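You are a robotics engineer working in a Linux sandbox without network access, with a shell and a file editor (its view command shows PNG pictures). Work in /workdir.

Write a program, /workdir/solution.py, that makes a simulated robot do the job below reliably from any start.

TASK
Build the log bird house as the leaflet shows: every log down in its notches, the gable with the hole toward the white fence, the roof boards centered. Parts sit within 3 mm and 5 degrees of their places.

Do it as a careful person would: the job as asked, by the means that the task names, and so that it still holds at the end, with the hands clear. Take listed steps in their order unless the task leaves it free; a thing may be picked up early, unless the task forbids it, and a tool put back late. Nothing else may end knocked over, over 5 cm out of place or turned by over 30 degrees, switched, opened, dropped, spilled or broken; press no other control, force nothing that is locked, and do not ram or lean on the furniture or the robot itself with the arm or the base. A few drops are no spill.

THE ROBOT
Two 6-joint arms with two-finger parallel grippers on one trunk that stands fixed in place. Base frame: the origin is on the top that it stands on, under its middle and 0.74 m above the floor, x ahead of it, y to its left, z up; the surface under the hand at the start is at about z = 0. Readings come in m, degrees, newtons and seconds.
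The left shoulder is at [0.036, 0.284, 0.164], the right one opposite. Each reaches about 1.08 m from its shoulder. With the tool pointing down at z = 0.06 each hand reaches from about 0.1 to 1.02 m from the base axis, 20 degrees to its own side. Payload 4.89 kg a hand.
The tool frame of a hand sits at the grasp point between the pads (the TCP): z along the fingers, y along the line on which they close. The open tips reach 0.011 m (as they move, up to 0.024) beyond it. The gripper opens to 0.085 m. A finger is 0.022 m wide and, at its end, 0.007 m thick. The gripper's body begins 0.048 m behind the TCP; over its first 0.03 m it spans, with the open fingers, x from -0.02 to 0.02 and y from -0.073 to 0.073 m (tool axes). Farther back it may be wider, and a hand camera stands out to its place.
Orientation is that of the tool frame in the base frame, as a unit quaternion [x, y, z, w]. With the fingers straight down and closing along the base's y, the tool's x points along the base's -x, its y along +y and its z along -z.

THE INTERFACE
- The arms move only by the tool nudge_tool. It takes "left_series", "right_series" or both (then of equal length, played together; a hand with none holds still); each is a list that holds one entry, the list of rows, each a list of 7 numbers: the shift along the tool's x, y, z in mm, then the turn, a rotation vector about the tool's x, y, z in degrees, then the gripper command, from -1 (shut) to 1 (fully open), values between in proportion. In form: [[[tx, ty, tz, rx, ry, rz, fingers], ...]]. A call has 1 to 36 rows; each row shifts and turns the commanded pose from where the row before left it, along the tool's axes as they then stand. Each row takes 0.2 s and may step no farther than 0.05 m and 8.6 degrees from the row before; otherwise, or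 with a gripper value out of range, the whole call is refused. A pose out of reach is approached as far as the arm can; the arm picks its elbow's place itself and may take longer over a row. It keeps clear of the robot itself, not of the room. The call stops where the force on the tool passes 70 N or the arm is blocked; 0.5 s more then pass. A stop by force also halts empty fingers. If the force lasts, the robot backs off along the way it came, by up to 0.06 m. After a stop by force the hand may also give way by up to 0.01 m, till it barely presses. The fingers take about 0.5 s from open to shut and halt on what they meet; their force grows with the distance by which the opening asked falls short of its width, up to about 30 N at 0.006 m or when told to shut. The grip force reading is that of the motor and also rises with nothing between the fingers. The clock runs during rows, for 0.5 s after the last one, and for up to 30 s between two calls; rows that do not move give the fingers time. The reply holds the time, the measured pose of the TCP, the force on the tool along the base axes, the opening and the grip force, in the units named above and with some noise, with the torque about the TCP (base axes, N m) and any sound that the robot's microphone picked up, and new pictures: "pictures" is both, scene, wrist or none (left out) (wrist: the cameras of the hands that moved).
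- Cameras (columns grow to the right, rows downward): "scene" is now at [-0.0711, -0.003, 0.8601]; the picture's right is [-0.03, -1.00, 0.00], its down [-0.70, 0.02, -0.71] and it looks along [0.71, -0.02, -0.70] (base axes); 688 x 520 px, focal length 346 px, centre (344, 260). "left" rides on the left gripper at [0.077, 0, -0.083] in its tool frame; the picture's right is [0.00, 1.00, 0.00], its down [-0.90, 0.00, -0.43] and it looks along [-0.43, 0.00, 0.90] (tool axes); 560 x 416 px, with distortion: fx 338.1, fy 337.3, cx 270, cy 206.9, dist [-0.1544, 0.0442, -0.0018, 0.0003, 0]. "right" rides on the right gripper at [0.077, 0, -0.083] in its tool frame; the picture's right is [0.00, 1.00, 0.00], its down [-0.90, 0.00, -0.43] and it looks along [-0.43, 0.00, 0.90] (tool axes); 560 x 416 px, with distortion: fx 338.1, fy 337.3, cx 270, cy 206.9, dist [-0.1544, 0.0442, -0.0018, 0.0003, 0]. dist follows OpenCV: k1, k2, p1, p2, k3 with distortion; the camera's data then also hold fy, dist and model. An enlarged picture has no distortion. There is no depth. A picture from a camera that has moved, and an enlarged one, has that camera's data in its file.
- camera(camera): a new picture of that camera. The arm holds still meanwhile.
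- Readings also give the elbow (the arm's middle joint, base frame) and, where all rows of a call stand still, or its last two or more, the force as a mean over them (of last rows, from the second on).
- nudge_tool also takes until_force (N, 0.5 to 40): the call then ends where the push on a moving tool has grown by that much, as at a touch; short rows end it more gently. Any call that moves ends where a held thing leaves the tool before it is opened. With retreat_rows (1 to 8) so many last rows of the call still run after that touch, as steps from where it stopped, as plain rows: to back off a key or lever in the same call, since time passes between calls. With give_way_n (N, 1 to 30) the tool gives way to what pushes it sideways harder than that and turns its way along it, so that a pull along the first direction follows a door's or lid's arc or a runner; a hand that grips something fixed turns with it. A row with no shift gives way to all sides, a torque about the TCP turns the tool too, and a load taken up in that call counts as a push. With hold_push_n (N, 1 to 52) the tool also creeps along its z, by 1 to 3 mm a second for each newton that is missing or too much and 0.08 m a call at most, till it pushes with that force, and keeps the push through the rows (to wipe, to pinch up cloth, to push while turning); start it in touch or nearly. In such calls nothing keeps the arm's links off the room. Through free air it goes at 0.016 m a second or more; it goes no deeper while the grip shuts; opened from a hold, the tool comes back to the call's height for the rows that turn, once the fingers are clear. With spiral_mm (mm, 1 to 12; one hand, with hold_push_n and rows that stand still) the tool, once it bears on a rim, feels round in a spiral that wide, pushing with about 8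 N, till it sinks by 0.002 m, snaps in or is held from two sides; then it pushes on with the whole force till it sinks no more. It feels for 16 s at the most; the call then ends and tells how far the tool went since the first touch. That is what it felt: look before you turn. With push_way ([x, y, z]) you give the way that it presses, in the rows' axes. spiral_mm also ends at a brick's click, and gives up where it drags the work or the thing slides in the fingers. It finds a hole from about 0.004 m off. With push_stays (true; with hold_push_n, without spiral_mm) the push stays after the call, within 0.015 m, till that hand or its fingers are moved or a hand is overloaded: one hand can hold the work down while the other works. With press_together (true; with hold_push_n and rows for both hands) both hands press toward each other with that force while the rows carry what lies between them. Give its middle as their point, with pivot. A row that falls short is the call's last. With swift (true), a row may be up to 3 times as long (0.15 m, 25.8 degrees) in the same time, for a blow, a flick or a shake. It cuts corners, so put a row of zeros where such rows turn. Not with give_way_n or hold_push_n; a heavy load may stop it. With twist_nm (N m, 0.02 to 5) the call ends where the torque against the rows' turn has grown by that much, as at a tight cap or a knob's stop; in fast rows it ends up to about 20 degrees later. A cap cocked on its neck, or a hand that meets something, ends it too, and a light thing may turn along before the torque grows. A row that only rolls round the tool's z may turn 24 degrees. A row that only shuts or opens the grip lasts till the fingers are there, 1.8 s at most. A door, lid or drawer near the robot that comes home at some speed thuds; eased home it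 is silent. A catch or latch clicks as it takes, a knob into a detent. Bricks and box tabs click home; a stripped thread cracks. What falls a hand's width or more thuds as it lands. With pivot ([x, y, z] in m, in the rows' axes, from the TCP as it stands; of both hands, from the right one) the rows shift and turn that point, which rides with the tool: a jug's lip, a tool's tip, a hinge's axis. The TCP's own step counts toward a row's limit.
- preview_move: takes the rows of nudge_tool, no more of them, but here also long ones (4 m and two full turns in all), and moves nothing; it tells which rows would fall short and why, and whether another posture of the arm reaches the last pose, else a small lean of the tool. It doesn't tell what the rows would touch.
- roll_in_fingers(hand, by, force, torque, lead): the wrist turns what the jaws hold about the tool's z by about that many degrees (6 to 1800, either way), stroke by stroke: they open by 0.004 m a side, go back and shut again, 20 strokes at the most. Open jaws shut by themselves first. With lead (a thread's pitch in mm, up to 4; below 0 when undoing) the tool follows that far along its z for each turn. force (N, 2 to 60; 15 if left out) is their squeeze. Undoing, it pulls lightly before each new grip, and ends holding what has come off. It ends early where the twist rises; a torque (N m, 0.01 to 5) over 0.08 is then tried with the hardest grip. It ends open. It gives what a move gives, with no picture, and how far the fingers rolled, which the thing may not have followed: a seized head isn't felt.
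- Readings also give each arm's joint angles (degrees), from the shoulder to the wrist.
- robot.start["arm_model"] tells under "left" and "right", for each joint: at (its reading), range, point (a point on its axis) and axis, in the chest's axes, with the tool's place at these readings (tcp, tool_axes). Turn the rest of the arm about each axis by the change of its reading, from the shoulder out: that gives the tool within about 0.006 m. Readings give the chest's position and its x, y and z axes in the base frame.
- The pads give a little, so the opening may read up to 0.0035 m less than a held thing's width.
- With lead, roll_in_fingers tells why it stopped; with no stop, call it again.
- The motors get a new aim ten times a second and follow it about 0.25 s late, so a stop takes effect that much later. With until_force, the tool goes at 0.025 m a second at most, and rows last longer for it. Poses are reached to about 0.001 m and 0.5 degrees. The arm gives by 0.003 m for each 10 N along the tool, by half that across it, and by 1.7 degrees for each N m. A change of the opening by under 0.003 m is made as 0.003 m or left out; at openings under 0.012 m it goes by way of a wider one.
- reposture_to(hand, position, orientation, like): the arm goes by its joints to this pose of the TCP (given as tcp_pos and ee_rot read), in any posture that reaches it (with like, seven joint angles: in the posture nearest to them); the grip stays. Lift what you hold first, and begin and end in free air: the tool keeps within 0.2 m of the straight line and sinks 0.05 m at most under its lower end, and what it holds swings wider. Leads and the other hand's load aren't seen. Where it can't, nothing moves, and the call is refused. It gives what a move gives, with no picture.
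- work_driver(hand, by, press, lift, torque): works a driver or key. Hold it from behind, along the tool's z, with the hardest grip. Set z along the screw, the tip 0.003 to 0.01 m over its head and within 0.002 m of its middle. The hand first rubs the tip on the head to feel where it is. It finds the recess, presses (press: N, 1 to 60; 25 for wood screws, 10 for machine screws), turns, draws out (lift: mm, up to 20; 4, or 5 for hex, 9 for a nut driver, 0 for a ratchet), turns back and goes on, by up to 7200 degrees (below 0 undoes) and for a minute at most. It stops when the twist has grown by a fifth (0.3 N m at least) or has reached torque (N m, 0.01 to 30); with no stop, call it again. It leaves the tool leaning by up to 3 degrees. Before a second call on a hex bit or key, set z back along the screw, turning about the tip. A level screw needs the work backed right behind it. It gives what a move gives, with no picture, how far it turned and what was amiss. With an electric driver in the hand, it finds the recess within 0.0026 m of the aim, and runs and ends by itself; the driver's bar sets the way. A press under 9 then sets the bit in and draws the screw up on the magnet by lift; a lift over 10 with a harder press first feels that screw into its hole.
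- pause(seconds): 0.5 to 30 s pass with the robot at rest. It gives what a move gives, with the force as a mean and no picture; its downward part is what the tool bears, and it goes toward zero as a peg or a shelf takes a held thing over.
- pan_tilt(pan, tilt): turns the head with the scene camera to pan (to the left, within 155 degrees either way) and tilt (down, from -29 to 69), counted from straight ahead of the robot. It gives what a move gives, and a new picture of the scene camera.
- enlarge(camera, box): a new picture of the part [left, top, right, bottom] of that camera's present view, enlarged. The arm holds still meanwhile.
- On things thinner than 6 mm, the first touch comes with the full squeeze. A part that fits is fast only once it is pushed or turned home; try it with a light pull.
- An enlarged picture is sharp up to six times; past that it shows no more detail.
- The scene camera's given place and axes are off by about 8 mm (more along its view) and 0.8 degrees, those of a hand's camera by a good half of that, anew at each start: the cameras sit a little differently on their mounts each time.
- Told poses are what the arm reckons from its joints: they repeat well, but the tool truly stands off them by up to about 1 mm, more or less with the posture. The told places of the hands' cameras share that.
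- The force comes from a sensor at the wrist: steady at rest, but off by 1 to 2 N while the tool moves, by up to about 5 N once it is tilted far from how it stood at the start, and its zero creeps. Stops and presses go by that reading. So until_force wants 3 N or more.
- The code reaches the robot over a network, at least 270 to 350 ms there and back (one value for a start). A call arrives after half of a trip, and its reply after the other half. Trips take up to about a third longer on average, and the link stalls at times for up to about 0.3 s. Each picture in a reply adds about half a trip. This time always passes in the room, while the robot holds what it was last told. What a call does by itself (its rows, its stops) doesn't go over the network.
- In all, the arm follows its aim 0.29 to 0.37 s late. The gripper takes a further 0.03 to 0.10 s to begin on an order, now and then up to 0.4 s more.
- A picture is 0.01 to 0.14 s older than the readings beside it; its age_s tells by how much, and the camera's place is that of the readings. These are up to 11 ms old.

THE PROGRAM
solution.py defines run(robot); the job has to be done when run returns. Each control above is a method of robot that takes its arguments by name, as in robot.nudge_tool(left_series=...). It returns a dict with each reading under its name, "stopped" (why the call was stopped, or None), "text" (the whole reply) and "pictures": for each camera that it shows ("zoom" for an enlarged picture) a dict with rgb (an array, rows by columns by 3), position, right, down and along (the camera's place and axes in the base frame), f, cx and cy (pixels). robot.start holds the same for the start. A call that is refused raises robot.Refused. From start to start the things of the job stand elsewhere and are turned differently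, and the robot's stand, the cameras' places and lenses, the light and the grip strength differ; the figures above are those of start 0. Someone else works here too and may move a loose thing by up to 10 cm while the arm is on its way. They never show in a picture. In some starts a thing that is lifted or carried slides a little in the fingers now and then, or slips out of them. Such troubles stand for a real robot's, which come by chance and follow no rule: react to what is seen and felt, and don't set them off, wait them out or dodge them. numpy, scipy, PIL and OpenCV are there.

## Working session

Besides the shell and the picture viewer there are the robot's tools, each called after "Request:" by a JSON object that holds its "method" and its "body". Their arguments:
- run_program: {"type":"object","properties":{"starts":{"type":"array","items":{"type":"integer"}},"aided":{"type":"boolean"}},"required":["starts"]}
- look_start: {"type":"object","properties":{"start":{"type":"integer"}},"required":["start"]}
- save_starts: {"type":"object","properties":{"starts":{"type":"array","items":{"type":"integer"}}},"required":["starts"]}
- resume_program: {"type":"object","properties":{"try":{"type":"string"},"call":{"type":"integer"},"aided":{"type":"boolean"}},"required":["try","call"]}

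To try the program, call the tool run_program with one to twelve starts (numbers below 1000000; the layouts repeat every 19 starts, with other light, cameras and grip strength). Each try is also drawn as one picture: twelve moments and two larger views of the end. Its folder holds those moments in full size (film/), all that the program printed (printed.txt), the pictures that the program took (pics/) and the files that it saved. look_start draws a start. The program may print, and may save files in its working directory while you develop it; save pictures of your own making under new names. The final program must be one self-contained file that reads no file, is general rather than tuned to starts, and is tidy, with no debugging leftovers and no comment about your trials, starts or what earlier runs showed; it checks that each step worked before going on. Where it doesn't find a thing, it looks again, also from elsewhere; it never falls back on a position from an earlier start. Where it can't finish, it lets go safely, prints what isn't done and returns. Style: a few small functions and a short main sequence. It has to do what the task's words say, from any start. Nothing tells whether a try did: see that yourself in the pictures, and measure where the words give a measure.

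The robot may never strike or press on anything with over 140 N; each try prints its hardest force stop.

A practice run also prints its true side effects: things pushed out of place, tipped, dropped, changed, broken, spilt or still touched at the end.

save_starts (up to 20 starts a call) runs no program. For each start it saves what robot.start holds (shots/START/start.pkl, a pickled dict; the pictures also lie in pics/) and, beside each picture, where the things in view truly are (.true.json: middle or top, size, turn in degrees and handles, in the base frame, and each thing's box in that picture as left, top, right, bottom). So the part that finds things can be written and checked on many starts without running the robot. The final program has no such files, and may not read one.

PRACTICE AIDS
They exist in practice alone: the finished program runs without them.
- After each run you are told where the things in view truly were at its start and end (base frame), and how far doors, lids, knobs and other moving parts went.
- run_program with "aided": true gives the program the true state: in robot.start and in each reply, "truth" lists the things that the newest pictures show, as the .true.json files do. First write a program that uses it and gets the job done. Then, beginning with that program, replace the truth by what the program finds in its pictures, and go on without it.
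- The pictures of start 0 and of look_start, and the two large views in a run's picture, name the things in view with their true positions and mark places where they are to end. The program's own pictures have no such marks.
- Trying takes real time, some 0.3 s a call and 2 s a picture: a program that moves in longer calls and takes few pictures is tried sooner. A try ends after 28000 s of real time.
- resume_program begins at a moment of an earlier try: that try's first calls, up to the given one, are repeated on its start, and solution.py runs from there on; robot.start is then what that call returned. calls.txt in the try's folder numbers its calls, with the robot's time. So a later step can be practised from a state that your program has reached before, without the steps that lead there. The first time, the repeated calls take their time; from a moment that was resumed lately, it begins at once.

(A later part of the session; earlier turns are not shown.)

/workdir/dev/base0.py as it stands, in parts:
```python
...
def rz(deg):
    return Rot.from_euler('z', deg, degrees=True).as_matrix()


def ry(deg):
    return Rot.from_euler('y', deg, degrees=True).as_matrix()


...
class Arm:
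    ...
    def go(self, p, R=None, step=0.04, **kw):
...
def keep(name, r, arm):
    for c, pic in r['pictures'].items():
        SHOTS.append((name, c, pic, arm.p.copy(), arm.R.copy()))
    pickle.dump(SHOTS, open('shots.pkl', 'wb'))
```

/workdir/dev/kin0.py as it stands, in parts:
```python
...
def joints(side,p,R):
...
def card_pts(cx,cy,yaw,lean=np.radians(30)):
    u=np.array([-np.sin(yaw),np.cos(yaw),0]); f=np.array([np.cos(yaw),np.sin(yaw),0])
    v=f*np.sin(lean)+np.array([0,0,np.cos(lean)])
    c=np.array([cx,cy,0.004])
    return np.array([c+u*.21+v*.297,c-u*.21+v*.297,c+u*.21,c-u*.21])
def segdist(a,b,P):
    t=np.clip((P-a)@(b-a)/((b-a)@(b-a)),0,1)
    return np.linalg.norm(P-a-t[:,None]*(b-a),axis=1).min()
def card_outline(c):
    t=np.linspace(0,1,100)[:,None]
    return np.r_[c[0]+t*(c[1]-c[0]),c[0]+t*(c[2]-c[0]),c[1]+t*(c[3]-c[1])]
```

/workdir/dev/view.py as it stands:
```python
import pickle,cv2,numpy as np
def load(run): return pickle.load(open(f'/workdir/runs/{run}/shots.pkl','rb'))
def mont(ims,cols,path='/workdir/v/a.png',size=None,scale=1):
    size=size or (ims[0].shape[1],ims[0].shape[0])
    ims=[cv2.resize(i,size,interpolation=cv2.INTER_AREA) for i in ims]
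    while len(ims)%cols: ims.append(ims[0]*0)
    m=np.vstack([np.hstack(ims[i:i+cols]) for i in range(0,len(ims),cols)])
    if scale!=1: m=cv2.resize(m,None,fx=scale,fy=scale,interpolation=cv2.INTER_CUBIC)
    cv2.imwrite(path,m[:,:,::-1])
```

View /workdir/v/a.png

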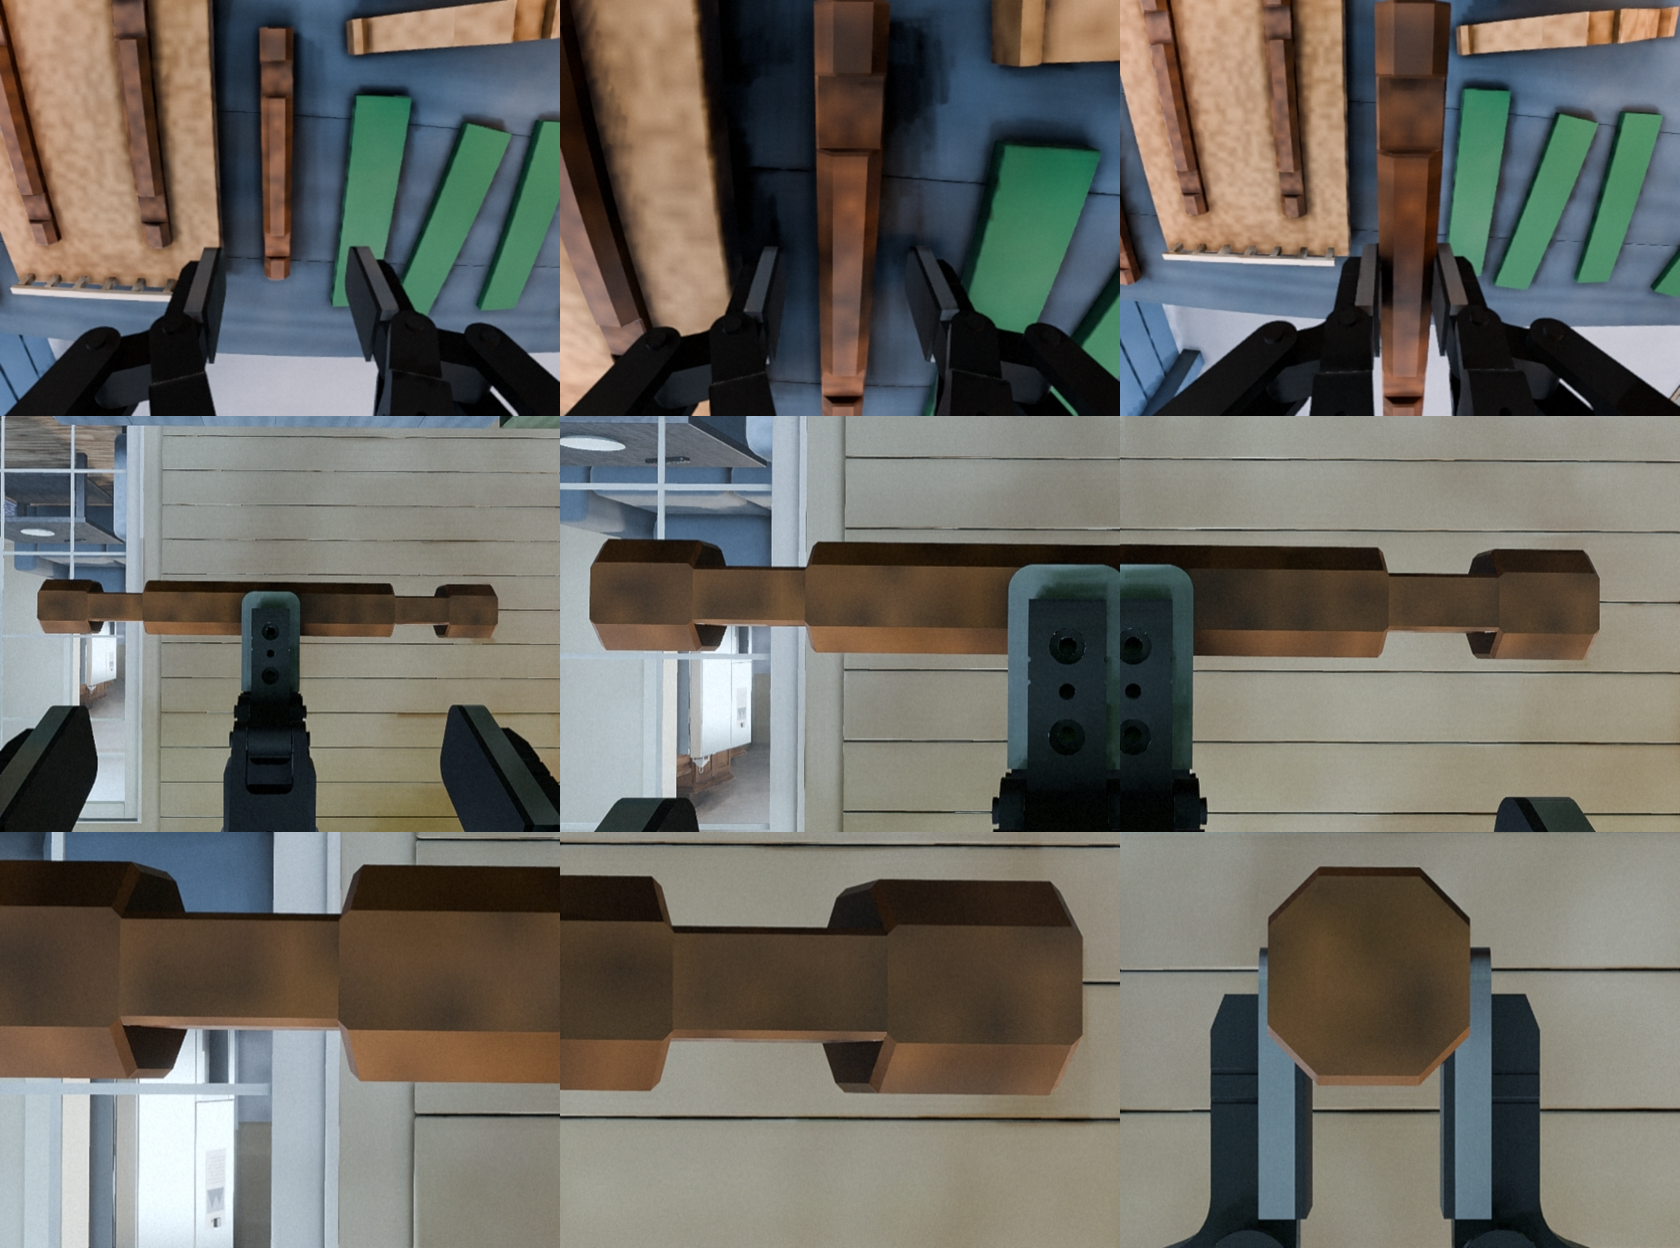

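View /workdir/v/b.png

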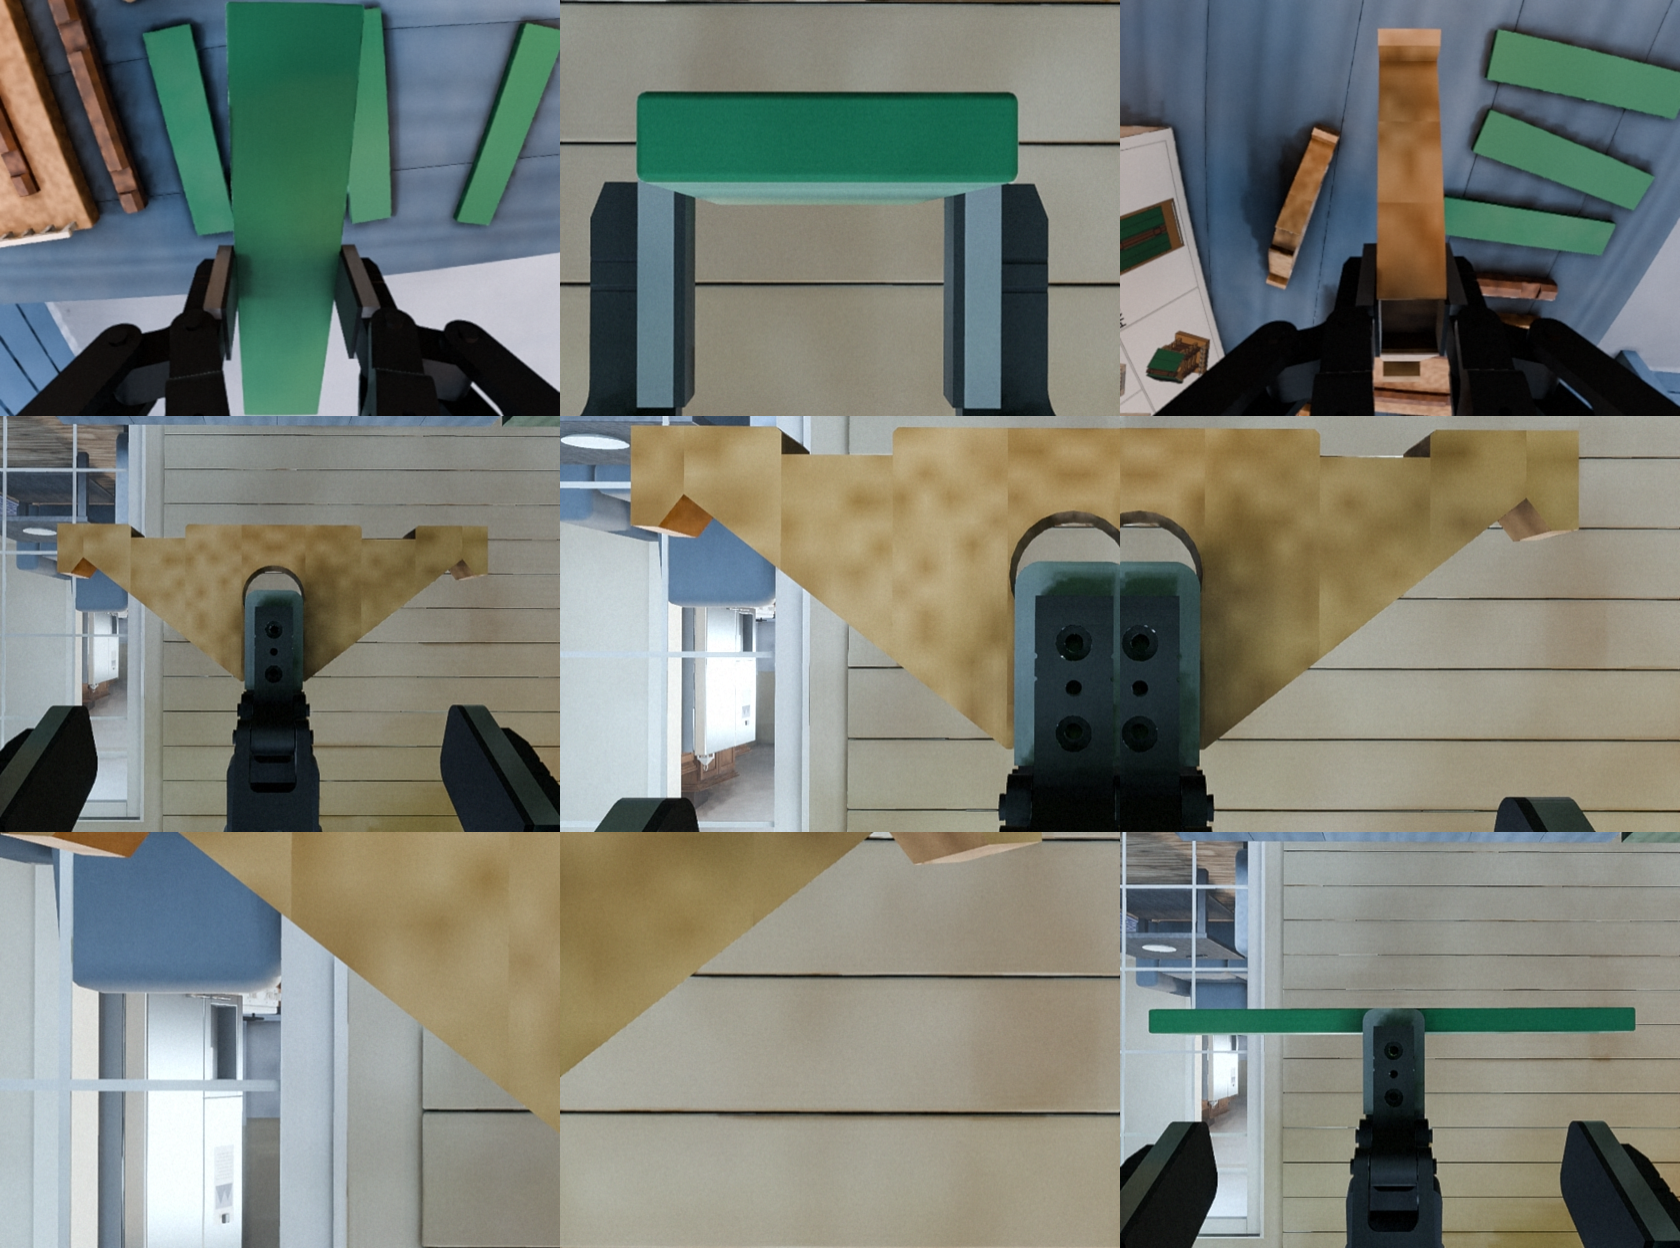

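```bash
cd /workdir
cat > dev/feas.py <<'E'
import sys; sys.path.insert(0,'dev')
from kin0 import *
import pickle,json
from scipy.spatial.transform import Rotation as Rot
cards=pickle.load(open('dev/cards.pkl','rb'))
R_=lambda a,d:Rot.from_euler(a,d,degrees=True).as_matrix()
DOWN=np.diag([-1.,1,-1])
def best(side,c,Rp,O,smax,amax,need=0.067):
    res=[]
    for s in np.linspace(-smax,smax,9):
        for a in range(-amax,amax+1,5):
            R=Rp@R_('y',a)@DOWN
            p=c+Rp[:,0]*s-R[:,2]*0.015
            j=joints(side,p,R); j2=joints(side,p+[0,0,0.04],R)
            if j is None or j2 is None or j2['j4']<10: continue
            d=min(segdist(j['sh'],j['el'],O),segdist(j2['sh'],j2['el'],O))
            res.append((d<need,(abs(a)/20)**2+(s/0.03)**2 if d>=need else -d,d,s,a))
    if not res: return '     none    '
    r=min(res)
    return '%s%2d %+3d %+3d  '%('X' if r[0] else ' ',r[2]*1000,r[3]*1000,r[4])
print('    longL(l)      longR(r)      ridge l       ridge r       farshort l    farshort r   boardL up    boardR up')
for n in range(19):
    fl=[t for t in json.load(open(f'shots/{n}/pics/000_scene.true.json'))['things'] if 'floor' in t['name']][0]
    O=card_outline(card_pts(0.078,cards[n][1],0))
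    yaw=fl['yaw']-90; fence=1 if abs(yaw)<90 else -1
    yaw=(yaw+90)%180-90
    Rf=R_('z',yaw); c=np.array(fl['centre'])*[1,1,0]-Rf[:,0]*0.0175*fence
    P=lambda x,y,z:c+Rf@[x,y,z]
    print('%2d'%n,best('left',P(0,.045,.042),Rf,O,.035,30),best('right',P(0,-.045,.042),Rf,O,.035,30),
      best('left',P(0,0,.14),Rf,O,.035,30),best('right',P(0,0,.14),Rf,O,.035,30),
      best('left',P(.06,0,.03),Rf@R_('z',90),O,.02,45),best('right',P(.06,0,.03),Rf@R_('z',90),O,.02,45),
      best('left',P(0,.03,.13),Rf@R_('x',-37),O,.035,30),best('right',P(0,-.03,.13),Rf@R_('x',37),O,.035,30))
E
python3 dev/feas.py
```

```text
    longL(l)      longR(r)      ridge l       ridge r       farshort l    farshort r   boardL up    boardR up
 0  69  +0 -10    69  +0  -5    69  +0  -5    72  -8  -5   X27 +20 +45    67 -15 -30    69  +0  +0    99  +0  +0  
 1  69 -26 -25    67 -17 -20    70 -17 -15    67  -8 -20   X37 +20 +45    67 -20 -35    70 -17 -15    78  +0  +0  
 2  70 -26 -25    70 -17 -15    67  -8 -15    72  -8 -20   X23 +20 +45    70  +0 -25    68 -26 -15    92  +0  +0  
 3  68  -8 -10    68 -17 -10    69  -8  -5    72  +0 -15   X41 +20 +45   X65 -20 -45    69  +0  +0    81  +0  +0  
 4  67  -8 -20    68  -8 -15    68  -8 -15    69  -8 -10   X54 +20 +45   X54 -20 -45    73  +0  -5    71  +0  +0  
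 5  67  -8 -10    67  -8  -5    69  -8  -5    71  +0 -10   X28 +20 +45    68 -10 -35    70  +0  -5    95  +0  +0  
 6  70  -8 -10    71  -8  -5    68  -8  -5    72  -8  -5   X34 +20 +45    67 -10 -40    70  +0  +0    92  +0  +0  
 7  71  +0  -5    75  +0  -5    71  +0  +0    73  +0  -5   X33 +20 +45    67 -20 -30    75  +0  +0    104  +0  +0  
 8  71  +0  -5    71  +0  +0    73  +0  +0    67  -8  -5   X31 +20 +20    85 -10 -20    72  +0  +0    122  +0  +0  
 9  67 -17 -15    67 -17 -20    67  -8 -15    71 -17 -15    67  +0 +35   X35 -20 -45    75  +0  +0    67  +0 -10  
10  126  +0  +0    104  +0  +0    129  +0  +0    120  +0  +0    72  +0  +0    71  +0  +0    159  +0  +0    101  +0  +0  
11  69  +0  +0    68  +0 -10    72  -8 -10    76  +0  -5    86  +0 +20   X28 -20 +25    125  +0  +0    67  -8  -5  
12  68  +0  -5    75  +0  +0    79  +0  -5    73  +0  +0   X29 +20 +45    67 -10 -25    74  +0  +0    109  +0  +0  
13  71  -8 -10    68  +0  +0    70  -8  -5    75  +0  -5   X21  -5  +0    67 -20 -20    72  +0  -5    106  +0  +0  
14  68  -8 -10    70  +0  -5    69  -8  -5    68  -8  -5   X20  -5  +0    67  -5 -25    70  -8  -5    104  +0  +0  
15  67 -26 -15    67  -8 -20    68  +0 -15    67 -17 -15   X42 +20 +45   X66 -20 -45    68  -8 -10    79  +0  +0  
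16  70  +0  -5    76  +0  -5    70  +0  +0    75  +0  -5   X33 +20 +45    67 -20 -30    75  +0  +0    105  +0  +0  
17  68  -8 -10    67  +0 -10    69  -8  -5    68  +0 -10   X36 +20 +45    67 -20 -40    67  +0  +0    89  +0  +0  
18  69 -35 -25   X61 -35 -30    68 -17 -20    68 -17 -30   X61 +20 +45        none      68  -8  -5    67 -17 -15  
```

```bash
cd /workdir; python3 - <<'E'
import sys; sys.path.insert(0,'dev')
from view import *
S=load('005_start0')
mont([s[2]['rgb'] for s in S if s[0] in('short_hover','short_pre','floor0')],3,scale=0.75)
E
cat dev/base0.py - > solution.py <<'E'


def zooms(robot, arm, name, boxes):
    for box in boxes:
        r = robot.enlarge(camera=arm.side, box=box)
        keep(name, r, arm)


def snap(robot, A, name):
    r = robot.camera(camera=A.side)
    print(name, {k: v for k, v in r.items() if k not in ('pictures', 'text', 'truth')})
    keep(name, r, A)


def run(robot):
    L, Rr = Arm(robot, 'left'), Arm(robot, 'right')
    L.go([0.6, 0.3, 0.36], DOWN)
    Rr.go([0.66, -0.3, 0.36], DOWN)
    V = rz(90) @ ry(-64.5) @ DOWN
    Rr.go([0.62, -0.1, 0.40], V)
    for g, yaw in ((1, 0), (1, 90), (0.0, 90), (-0.53, 90), (-0.53, 0)):
        L.grip = g
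        L.go([0.62, 0.14, 0.28], rz(yaw) @ DOWN)
        snap(robot, Rr, 'gripper')
        zooms(robot, Rr, 'gripperz', [[110, 90, 430, 328]])
    L.grip = 1
    L.go([0.6, 0.35, 0.36], DOWN)
    Rr.go([0.66, -0.3, 0.36], DOWN)
    for A, s in ((Rr, -1), (L, 1)):
        for p, yaw, tilt in (([0.36, 0.30 * s, 0.45], -90 * s, 0), ([0.36, 0.2 * s, 0.42], -90 * s, -15), ([0.6, 0.42 * s, 0.40], 0, 0), ([0.78, 0.4 * s, 0.34], 0, 10), ([0.76, 0.15 * s, 0.34], 0, 10),
                             ([0.78, 0.03, 0.2], 0, 0), ([0.78, 0.03, 0.2], 60, 0), ([0.78, 0.03, 0.2], 120, 0), ([0.78, 0.03, 0.2], -60, 0), ([0.78, 0.03, 0.2], -120, 0), ([0.76, 0.03, 0.12], 0, -15),
                             ([0.78, 0.03 + 0.05 * s, 0.1], -90 * s, -30)):
            if abs(yaw) == 60 and yaw < 0:
                A.go(p, DOWN)
            A.go(p, rz(yaw) @ ry(tilt) @ DOWN)
            snap(robot, A, 'view')
        zooms(robot, A, 'floorz', [[0, 60, 280, 268], [280, 60, 560, 268]])
        A.go([0.66, 0.36 * s, 0.36], DOWN)
    Rr.go([0.66, -0.4, 0.4], rz(-90) @ ry(-20) @ DOWN)
    snap(robot, Rr, 'rail')
    Rr.go([0.8, -0.4, 0.3], rz(-60) @ ry(-30) @ DOWN)
    snap(robot, Rr, 'rail')
    Rr.go([0.5, -0.4, 0.4], rz(-100) @ ry(-30) @ DOWN)
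    snap(robot, Rr, 'rail')
E
```

```text
(no output)
```

Request:
{"method": "run_program", "body": {"starts": [0]}}

```text
start 0: the program ran to its end; ended at 136 s after 82 calls; force stops 0; side effects: none; picture: runs/006_start0/film.png
truly, at the start (base frame, m): bird house floor middle [0.824, 0.031, 0.022], turned 93.0 degrees; short log middle [0.71, -0.106, 0.011], turned 174.0 degrees; short log middle [0.721, -0.192, 0.011], turned -159.0 degrees; short log middle [0.738, -0.331, 0.011], turned 7.0 degrees; short log middle [0.719, -0.272, 0.011], turned 171.0 degrees; short log middle [0.685, -0.479, 0.011], turned 5.0 degrees; short log middle [0.687, -0.407, 0.011], turned 159.0 degrees; long log middle [0.907, -0.117, 0.011], turned 178.0 degrees; long log middle [0.926, -0.173, 0.011], turned 173.0 degrees; long log middle [0.919, -0.219, 0.011], turned -180.0 degrees; long log middle [0.918, -0.266, 0.011], turned -179.0 degrees; long log middle [0.921, -0.469, 0.011], turned -152.0 degrees; long log middle [0.929, -0.344, 0.011], turned 25.0 degrees; long log middle [0.835, 0.163, 0.011], turned -176.0 degrees; entrance gable middle [0.73, 0.285, 0.03], turned 102.0 degrees; plain gable middle [0.654, 0.206, 0.03], turned 79.0 degrees
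truly, at the end (base frame, m): bird house floor middle [0.824, 0.031, 0.022], turned 93.0 degrees; short log middle [0.71, -0.106, 0.011], turned 174.0 degrees; short log middle [0.721, -0.192, 0.011], turned -159.0 degrees; short log middle [0.738, -0.331, 0.011], turned 7.0 degrees; short log middle [0.719, -0.272, 0.011], turned 171.0 degrees; short log middle [0.685, -0.479, 0.011], turned 5.0 degrees; short log middle [0.687, -0.407, 0.011], turned 159.0 degrees; long log middle [0.907, -0.117, 0.011], turned 178.0 degrees; long log middle [0.926, -0.173, 0.011], turned 173.0 degrees; long log middle [0.919, -0.219, 0.011], turned -180.0 degrees; long log middle [0.918, -0.266, 0.011], turned -179.0 degrees; long log middle [0.921, -0.469, 0.011], turned -152.0 degrees; long log middle [0.929, -0.344, 0.011], turned 25.0 degrees; long log middle [0.835, 0.163, 0.011], turned -176.0 degrees; entrance gable middle [0.73, 0.285, 0.03], turned 102.0 degrees; plain gable middle [0.654, 0.206, 0.03], turned 79.0 degrees
26 -0.03  0.13] None [4.5, -23.2, 0.0, 98.7, 76.5, 75.0, -85.5] t 82.7
view {'stopped': None, 'taken': ''}
go left [0.6  0.42 0.4 ] err mm [-0.3  1.2  0.2] deg [ 0.34  0.23 -0.34] None [-14.6, 4.8, 0.0, 77.2, 81.7, 89.8, -14.2] t 86.6
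view {'stopped': None, 'taken': ''}
go left [0.78 0.4  0.34] err mm [ 0.6 -0.5  1. ] deg [-0.33 -0.48 -0.14] None [-8.5, 39.9, 0.0, 34.4, 65.0, 91.7, -8.3] t 90.0
view {'stopped': None, 'taken': ''}
go left [0.76 0.15 0.34] err mm [-1.6  1.   1. ] deg [0.23 0.33 0.02] None [10.1, 48.0, 0.0, 19.8, 57.6, 88.0, 9.9] t 92.9
view {'stopped': None, 'taken': ''}
go left [0.78 0.03 0.2 ] err mm [-0.2 -0.4 -0.9] deg [-0.23  0.11  0.23] None [19.1, 48.2, 0.0, 42.6, 90.7, 90.2, 18.9] t 95.3
view {'stopped': None, 'taken': ''}
go left [0.78 0.03 0.2 ] err mm [-0.2 -1.1 -0.4] deg [ 0.21 -0.14 -0.  ] None [19.1, 47.9, 0.0, 43.2, 91.3, 90.0, 79.1] t 99.3
view {'stopped': None, 'taken': ''}
go left [0.78 0.03 0.2 ] err mm [ 0.   0.  -0.4] deg [-0.13  0.47  0.1 ] None [18.9, 47.8, 0.0, 43.5, 91.5, 89.7, 138.8] t 102.4
view {'stopped': None, 'taken': ''}
go left [0.78 0.03 0.2 ] err mm [ 0.1  0.1 -0.2] deg [-0.23 -0.11 -0.23] None [19.1, 48.0, 0.0, 42.9, 91.0, 90.2, 19.3] t 106.8
go left [0.78 0.03 0.2 ] err mm [ 0.   0.1 -0.1] deg [-0.14  0.21  0.  ] None [19.1, 48.1, 0.0, 42.7, 90.7, 90.2, -41.0] t 109.4
view {'stopped': None, 'taken': ''}
go left [0.78 0.03 0.2 ] err mm [-0.1  0.1 -0.3] deg [ 0.21 -0.14  0.16] None [19.0, 48.2, 0.0, 42.6, 90.5, 90.0, -101.2] t 112.5
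view {'stopped': None, 'taken': ''}
go left [0.76 0.03 0.12] err mm [ 0.7 -0.2 -0.4] deg [-0.13 -0.06 -0.1 ] None [21.2, 41.0, 0.0, 72.4, 127.5, 95.5, 20.6] t 117.3
view {'stopped': None, 'taken': ''}
go left [0.78 0.08 0.1 ] err mm [-0.6  0.5 -0.1] deg [ 0.11 -0.16 -0.2 ] None [6.6, 42.8, 0.0, 73.4, 119.9, 60.0, -82.3] t 121.2
view {'stopped': None, 'taken': ''}
go left [0.66 0.36 0.36] err mm [0.3 0.  0.3] deg [-0.11 -0.23  0.11] None [-7.1, 13.1, 0.0, 73.4, 86.7, 90.1, -7.1] t 126.0
go right [ 0.66 -0.4   0.4 ] err mm [ 0.6 -0.2  0. ] deg [ 0.09 -0.11  0.07] None [-3.0, 14.4, 0.0, 68.4, 83.8, 110.0, 86.9] t 129.4
rail {'stopped': None, 'taken': ''}
go right [ 0.8 -0.4  0.3] err mm [-0.4 -0.4  0.4] deg [ 0.18  0.02 -0.18] None [-0.8, 27.3, 0.0, 71.5, 115.0, 115.5, 55.4] t 131.9
rail {'stopped': None, 'taken': ''}
go right [ 0.5 -0.4  0.4] err mm [-0.1  0.7 -1.9] deg [-0.57 -0.16  0.07] None [0.9, -4.0, 0.0, 89.8, 80.2, 119.7, 102.2] t 135.0
rail {'stopped': None, 'taken': ''}
```

View /workdir/v/a.png

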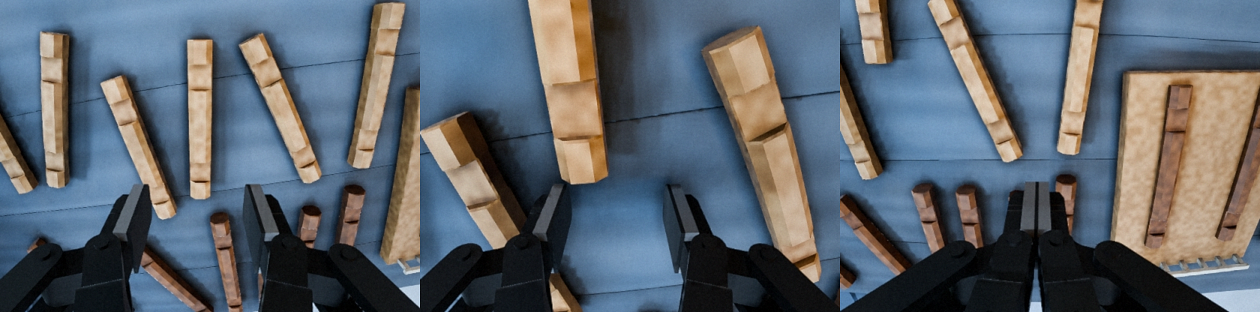

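```bash
cd /workdir; grep -c leant runs/006_start0/printed.txt; python3 - <<'E'
import sys; sys.path.insert(0,'dev')
from view import *
S=load('006_start0')
print([(i,s[0]) for i,s in enumerate(S)])
mont([S[i][2]['rgb'] for i in (0,2,5,7,9,8)],3)
mont([S[i][2]['rgb'] for i in (10,11,12,13,14,21,22,23,24,38,39,40)],3,'v/b.png',scale=0.9)
for i in (0,1,2,5,7,9): print({k:v for k,v in S[i][2].items() if k!='rgb'})
E
```

```text
0
[(0, 'gripper'), (1, 'gripperz'), (2, 'gripper'), (3, 'gripperz'), (4, 'gripper'), (5, 'gripperz'), (6, 'gripper'), (7, 'gripperz'), (8, 'gripper'), (9, 'gripperz'), (10, 'view'), (11, 'view'), (12, 'view'), (13, 'view'), (14, 'view'), (15, 'view'), (16, 'view'), (17, 'view'), (18, 'view'), (19, 'view'), (20, 'view'), (21, 'view'), (22, 'floorz'), (23, 'floorz'), (24, 'view'), (25, 'view'), (26, 'view'), (27, 'view'), (28, 'view'), (29, 'view'), (30, 'view'), (31, 'view'), (32, 'view'), (33, 'view'), (34, 'view'), (35, 'view'), (36, 'floorz'), (37, 'floorz'), (38, 'rail'), (39, 'rail'), (40, 'rail')]
{'position': array([ 0.6196, -0.2088,  0.3667]), 'right': array([-1.0e+00,  8.4e-03, -6.0e-04]), 'down': array([-6.e-04,  3.e-03,  1.e+00]), 'along': array([ 0.0084,  1.    , -0.003 ]), 'f': 338.1, 'cx': 270.0, 'cy': 206.9, 'fy': 337.3, 'dist': array([-0.1544,  0.0442, -0.0018,  0.0003,  0.    ]), 'model': 'radial', 'age_s': 0.039}
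{'position': array([ 0.6196, -0.2087,  0.3667]), 'right': array([-1.0e+00,  8.4e-03, -7.0e-04]), 'down': array([-6.e-04,  3.e-03,  1.e+00]), 'along': array([ 0.0084,  1.    , -0.003 ]), 'f': 554.7, 'cx': 280.1, 'cy': 202.2, 'age_s': 0.041}
{'position': array([ 0.6196, -0.2087,  0.3667]), 'right': array([-1.0e+00,  8.3e-03, -7.0e-04]), 'down': array([-7.e-04,  3.e-03,  1.e+00]), 'along': array([ 0.0083,  1.    , -0.003 ]), 'f': 338.1, 'cx': 270.0, 'cy': 206.9, 'fy': 337.3, 'dist': array([-0.1544,  0.0442, -0.0018,  0.0003,  0.    ]), 'model': 'radial', 'age_s': 0.018}
{'position': array([ 0.6196, -0.2087,  0.3667]), 'right': array([-1.0e+00,  8.3e-03, -7.0e-04]), 'down': array([-7.e-04,  3.e-03,  1.e+00]), 'along': array([ 0.0083,  1.    , -0.003 ]), 'f': 554.7, 'cx': 280.1, 'cy': 202.2, 'age_s': 0.025}
{'position': array([ 0.6196, -0.2087,  0.3667]), 'right': array([-1.0e+00,  8.3e-03, -7.0e-04]), 'down': array([-7.e-04,  3.e-03,  1.e+00]), 'along': array([ 0.0083,  1.    , -0.003 ]), 'f': 554.7, 'cx': 280.1, 'cy': 202.2, 'age_s': 0.05}
{'position': array([ 0.6196, -0.2087,  0.3667]), 'right': array([-1.0e+00,  8.3e-03, -7.0e-04]), 'down': array([-7.e-04,  3.e-03,  1.e+00]), 'along': array([ 0.0083,  1.    , -0.003 ]), 'f': 554.7, 'cx': 280.1, 'cy': 202.2, 'age_s': 0.026}
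```

View /workdir/v/a.png

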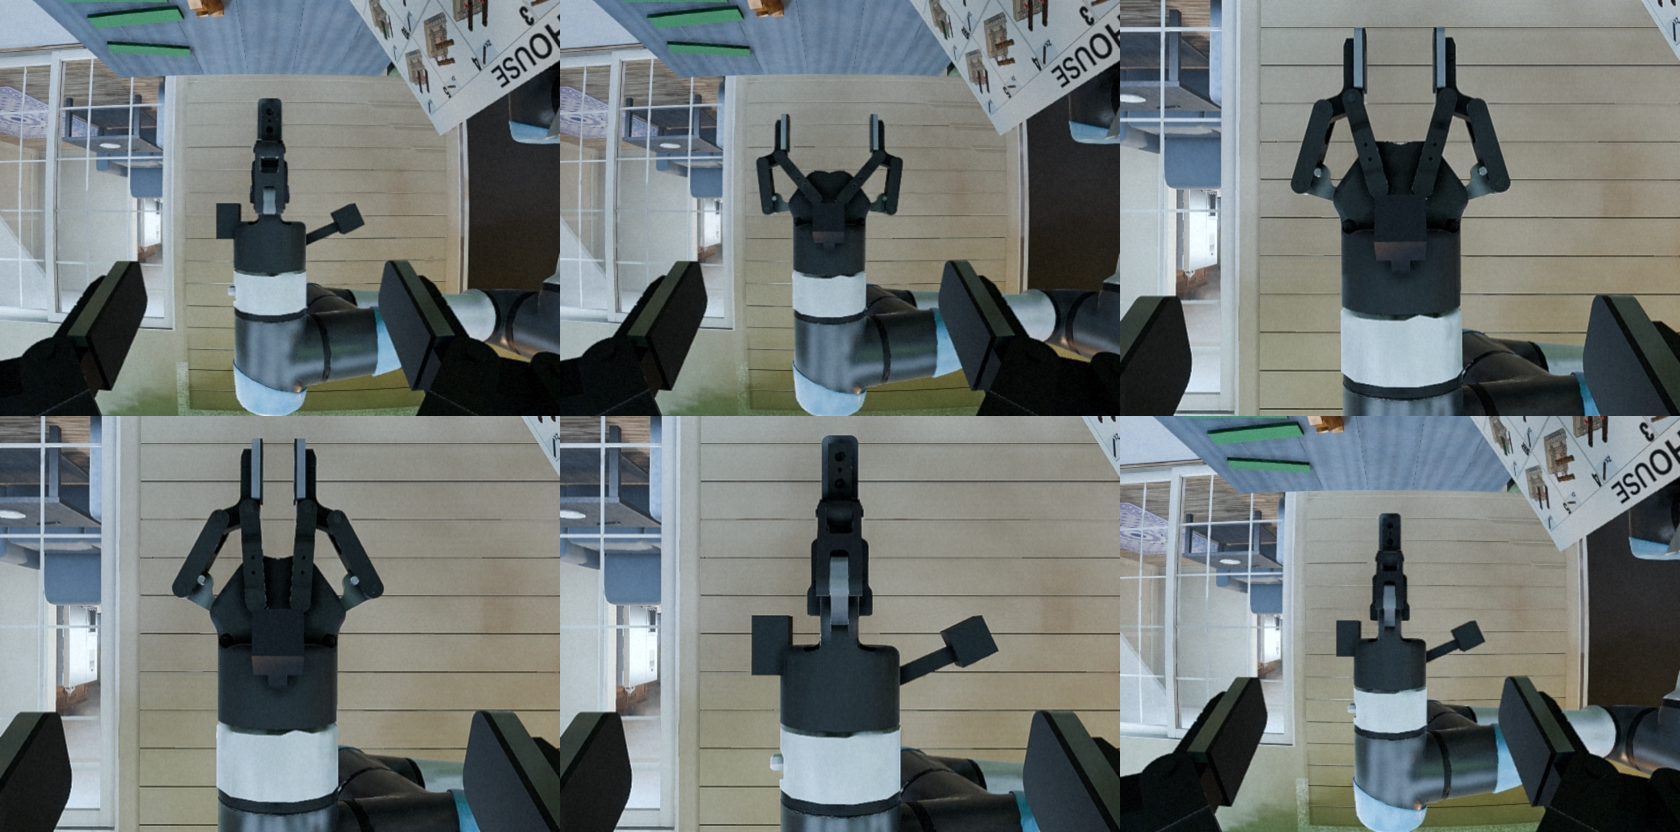

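View /workdir/v/b.png

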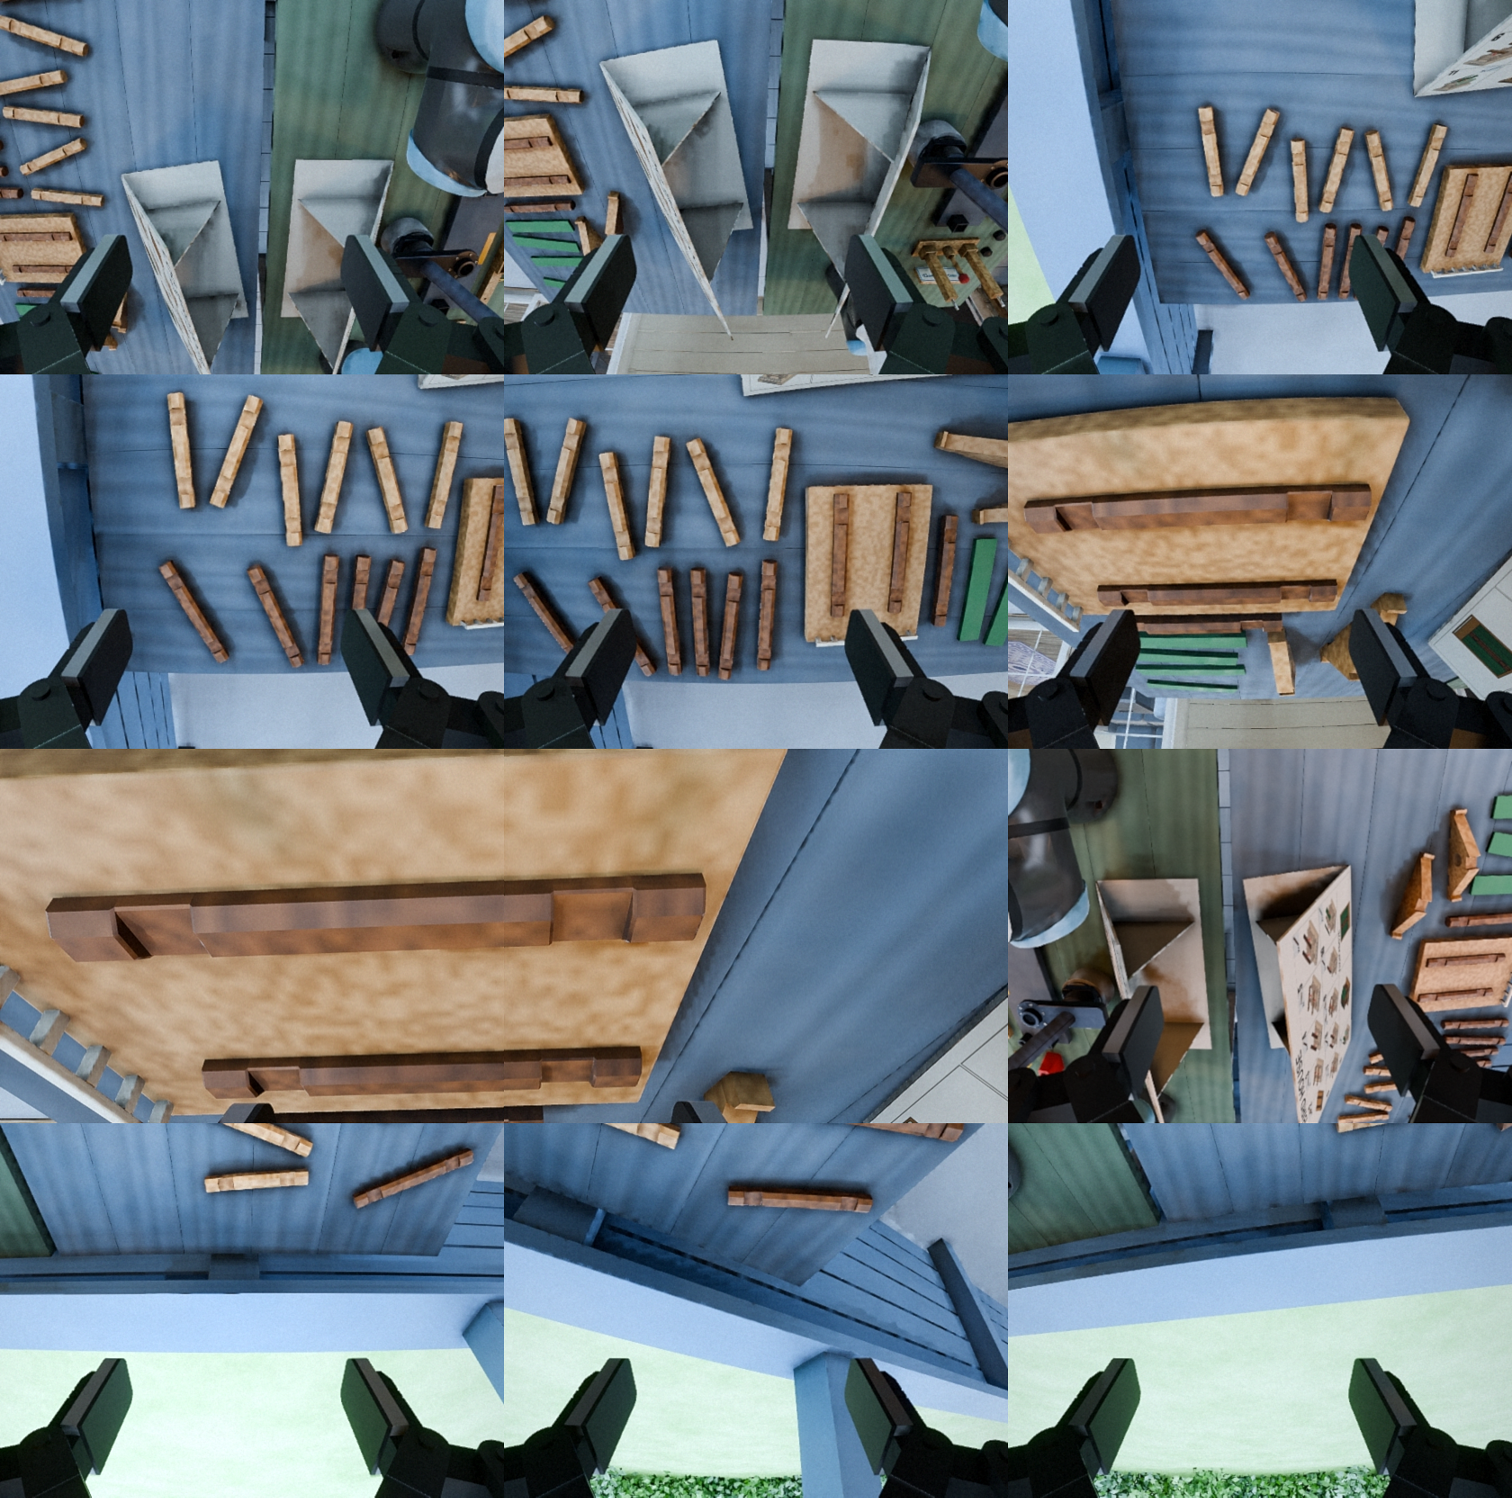

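```bash
cd /workdir
python3 - <<'E'
import sys; sys.path.insert(0,'dev')
from view import *
S=load('005_start0')
np.set_printoptions(precision=2,suppress=True)
def bp(p,uv,Y):
    d=p['along']+p['right']*(uv[0]-p['cx'])/p['f']+p['down']*(uv[1]-p['cy'])/p['f']
    X=p['position']+d*(Y-p['position'][1])/d[1]
    return np.array([X[0]-0.68,X[2]])*1000
def sub(p,uv):
    g=cv2.cvtColor(p['rgb'],cv2.COLOR_RGB2GRAY)
    return cv2.cornerSubPix(g,np.array([[uv]],np.float32),(3,3),(-1,-1),(3,30,0.01))[0,0]
def show(i,off,pts,Y):
    p=S[i][2]
    for n,uv in pts.items():
        uv=np.array(uv,float)-off
        print(i,n,bp(p,uv,Y))
Y=0.05
show(4,(0,416),dict(l=(37.5,606),r=(497.5,611)),Y)
show(7,(0,832),dict(knob_t=(120,907),knob_b=(121,1031),neck_t=(121,916),neck_b=(121,1017),mid_t=(339,910),mid_b=(339,1031),neck2t=(339,919),neck2b=(339,1019)),Y)
show(8,(560,832),dict(mid_t=(672,920),mid_b=(672,1038),neck_t=(672,935),neck_b=(672,1030),knob_t=(887,925),knob_b=(887,1044),end_t=(1082,937),end_b=(1082,1037),ch_t=(1073,925),ch_b=(1073,1046)),Y)
show(8,(560,832),dict(top_mid=(655,877),top_knob=(882,880),top_end=(1051,882),bot_mid=(655,1091),bot_knob=(870,1092),bot_end=(1048,1094)),Y+0.005)
show(8,(560,832),dict(necktop=(760,928),neckbot=(760,1041)),Y+0.001)
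show(9,(1120,832),dict(a=(1320,867),b=(1420,867),c=(1470,917),d=(1470,1033),e=(1420,1085),f=(1318,1085),g=(1268,1033),h=(1268,917)),0.03)
print('board')
show(19,(560,0),dict(a=(637.5,92),b=(1018,182)),0.03)
show(14,(1120,832),dict(a=(1149,1009.5),b=(1635,1008),c=(1149,1032)),0.041)
print('gable')
show(24,(0,416),dict(l=(57.5,525),r=(488,527)),Y)
show(25,(560,416),dict(b0=(631,427),top0=(631,526),lip=(662,526),foot=(684,495),n0=(781,430),n0b=(781,454),n1b=(893,455),n1=(893,431),n1c=(898,427),apex=(1007,749),slope=(850,625),hole_b=(1068,511),hole_l=(1008,572)),Y)
show(26,(1120,416),dict(n1=(1319,431),n1b=(1319,457),n0b=(1430,458),n0=(1430,433),b0=(1579,431),top0=(1579,530),foot=(1526,498),lip=(1549,530),apex=(1205,748),hole_r=(1204,574)),Y)
# rail
S=load('006_start0')
def ray(p,uv):
    K=np.array([[p['f'],0,p['cx']],[0,p.get('fy',p['f']),p['cy']],[0,0,1]])
    x=cv2.undistortPoints(np.array([[uv]],float),K,p.get('dist',np.zeros(5)))[0,0]
    return p['along']+p['right']*x[0]+p['down']*x[1]
def line(obs):
    A=[];b=[]
    for i,uv in obs:
        p=S[i][2];d=ray(p,uv);n=np.array([d[2],-d[1]]);n/=np.linalg.norm(n);A.append(n);b.append(n@p['position'][1:])
    x=np.linalg.lstsq(np.array(A),np.array(b),rcond=None)[0]; return np.round(x,3).tolist(),np.array(A)@x-b
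np.set_printoptions(precision=4)
f=lambda u,v,c,r:((u-504*c)/0.9,(v-374.4*r)/0.9)
print('rail inner',line([(38,f(250,1293,0,3)),(39,f(796,1360,1,3)),(40,f(1250,1254,2,3)),(13,f(35,520,0,1))]))
print('rail outer',line([(38,f(250,1351,0,3)),(40,f(1250,1308,2,3)),(39,f(794,1392,1,3))]))
p=S[38][2];d=ray(p,f(440,1255,0,3));print('table corner',p['position']-d*p['position'][2]/d[2])
d=ray(p,f(50,1255,0,3));print('table corner',p['position']-d*p['position'][2]/d[2])
d=ray(p,f(462,1335,0,3));print('post',p['position']+d*(0.18-p['position'][2])/d[2])
E
grep -E "0.026|0.0245| 0.05 " runs/005_start0/printed.txt | head -5
```

```text
4 l [ 91.96 329.82]
4 r [-86.17 331.01]
7 knob_t [ 72.72 323.47]
7 knob_b [ 72.57 335.51]
7 neck_t [ 72.62 324.34]
7 neck_b [ 72.57 334.15]
7 mid_t [ 51.48 323.67]
7 mid_b [ 51.43 335.42]
7 neck2t [ 51.47 324.54]
7 neck2b [ 51.43 334.25]
8 mid_t [-46.31 324.22]
8 mid_b [-46.36 335.71]
8 neck_t [-46.31 325.68]
8 neck_b [-46.35 334.94]
8 knob_t [-67.28 324.62]
8 knob_b [-67.32 336.21]
8 end_t [-86.31 325.7 ]
8 end_b [-86.35 335.45]
8 ch_t [-85.43 324.54]
8 ch_b [-85.47 336.33]
8 top_mid [-45.79 319.61]
8 top_knob [-68.51 319.81]
8 top_end [-85.44 319.93]
8 bot_mid [-45.88 341.01]
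8 bot_knob [-67.4  341.02]
8 bot_end [-85.23 341.15]
8 necktop [-55.18 324.9 ]
8 neckbot [-55.22 335.97]
9 a [  7.12 319.61]
9 b [ -2.74 319.63]
9 c [ -7.67 324.57]
9 d [ -7.65 336.01]
9 e [ -2.71 341.13]
9 f [  7.35 341.11]
9 g [ 12.27 335.97]
9 h [ 12.25 324.53]
board
19 a [ 19.57 324.62]
19 b [-17.91 333.42]
14 a [ 92.15 325.14]
14 b [-86.74 324.35]
14 c [ 92.15 333.42]
gable
24 l [ 85.72 298.79]
24 r [-81.02 299.08]
25 b0 [ 85.8  298.23]
25 top0 [ 85.76 316.97]
25 lip [ 79.89 316.96]
25 foot [ 75.74 311.08]
25 n0 [ 57.39 298.72]
25 n0b [ 57.38 303.27]
25 n1b [ 36.18 303.4 ]
25 n1 [ 36.19 298.86]
25 n1c [ 35.24 298.1 ]
25 apex [ 14.45 359.01]
25 slope [ 44.24 335.6 ]
25 hole_b [  3.02 313.9 ]
25 hole_l [ 14.35 325.48]
26 n1 [-31.91 298.7 ]
26 n1b [-31.93 303.61]
26 n0b [-52.91 303.74]
26 n0 [-52.9  299.01]
26 b0 [-81.06 298.56]
26 top0 [-81.13 317.27]
26 foot [-71.09 311.25]
26 lip [-75.46 317.28]
26 apex [-10.54 358.7 ]
26 hole_r [-10.26 325.79]
rail inner ([-0.583, 0.158], array([ 0.0106, -0.0082,  0.0138, -0.0165]))
rail outer ([-0.666, 0.175], array([-0.0042,  0.0047, -0.0005]))
table corner [ 1.0327 -0.6137  0.    ]
table corner [ 0.2917 -0.614   0.    ]
post [ 0.9928 -0.6337  0.18  ]
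go left [0.835 0.163 0.026] err mm [-0.2  0.   4. ] deg [ 0.24 -0.22 -0.24] None [8.8, 53.3, 0.0, 58.7, 112.2, 89.7, 13.1] t 8.3
go left [0.835 0.163 0.026] err mm [0.  0.7 3.4] deg [-0.23 -0.12 -0.13] None [8.9, 53.4, 0.0, 58.4, 112.0, 90.2, 13.0] t 37.1
go left [0.885  0.304  0.0245] err mm [ 0.   1.2 -0.6] deg [-0.1   0.23 -0.16] None [-1.3, 56.5, 0.0, 53.3, 109.6, 90.1, -7.1] t 44.7
go left [0.885  0.304  0.0245] err mm [-1.2  0.2 -0.2] deg [-0.22  0.13 -0.04] None [-1.2, 56.2, 0.0, 53.8, 109.9, 90.2, -7.2] t 72.5
go left [0.73  0.285 0.05 ] err mm [ 0.4 -0.3  0.4] deg [ 0.23  0.11 -0.09] None [0.1, 35.3, 0.0, 88.4, 123.5, 90.0, -77.7] t 80.7
```

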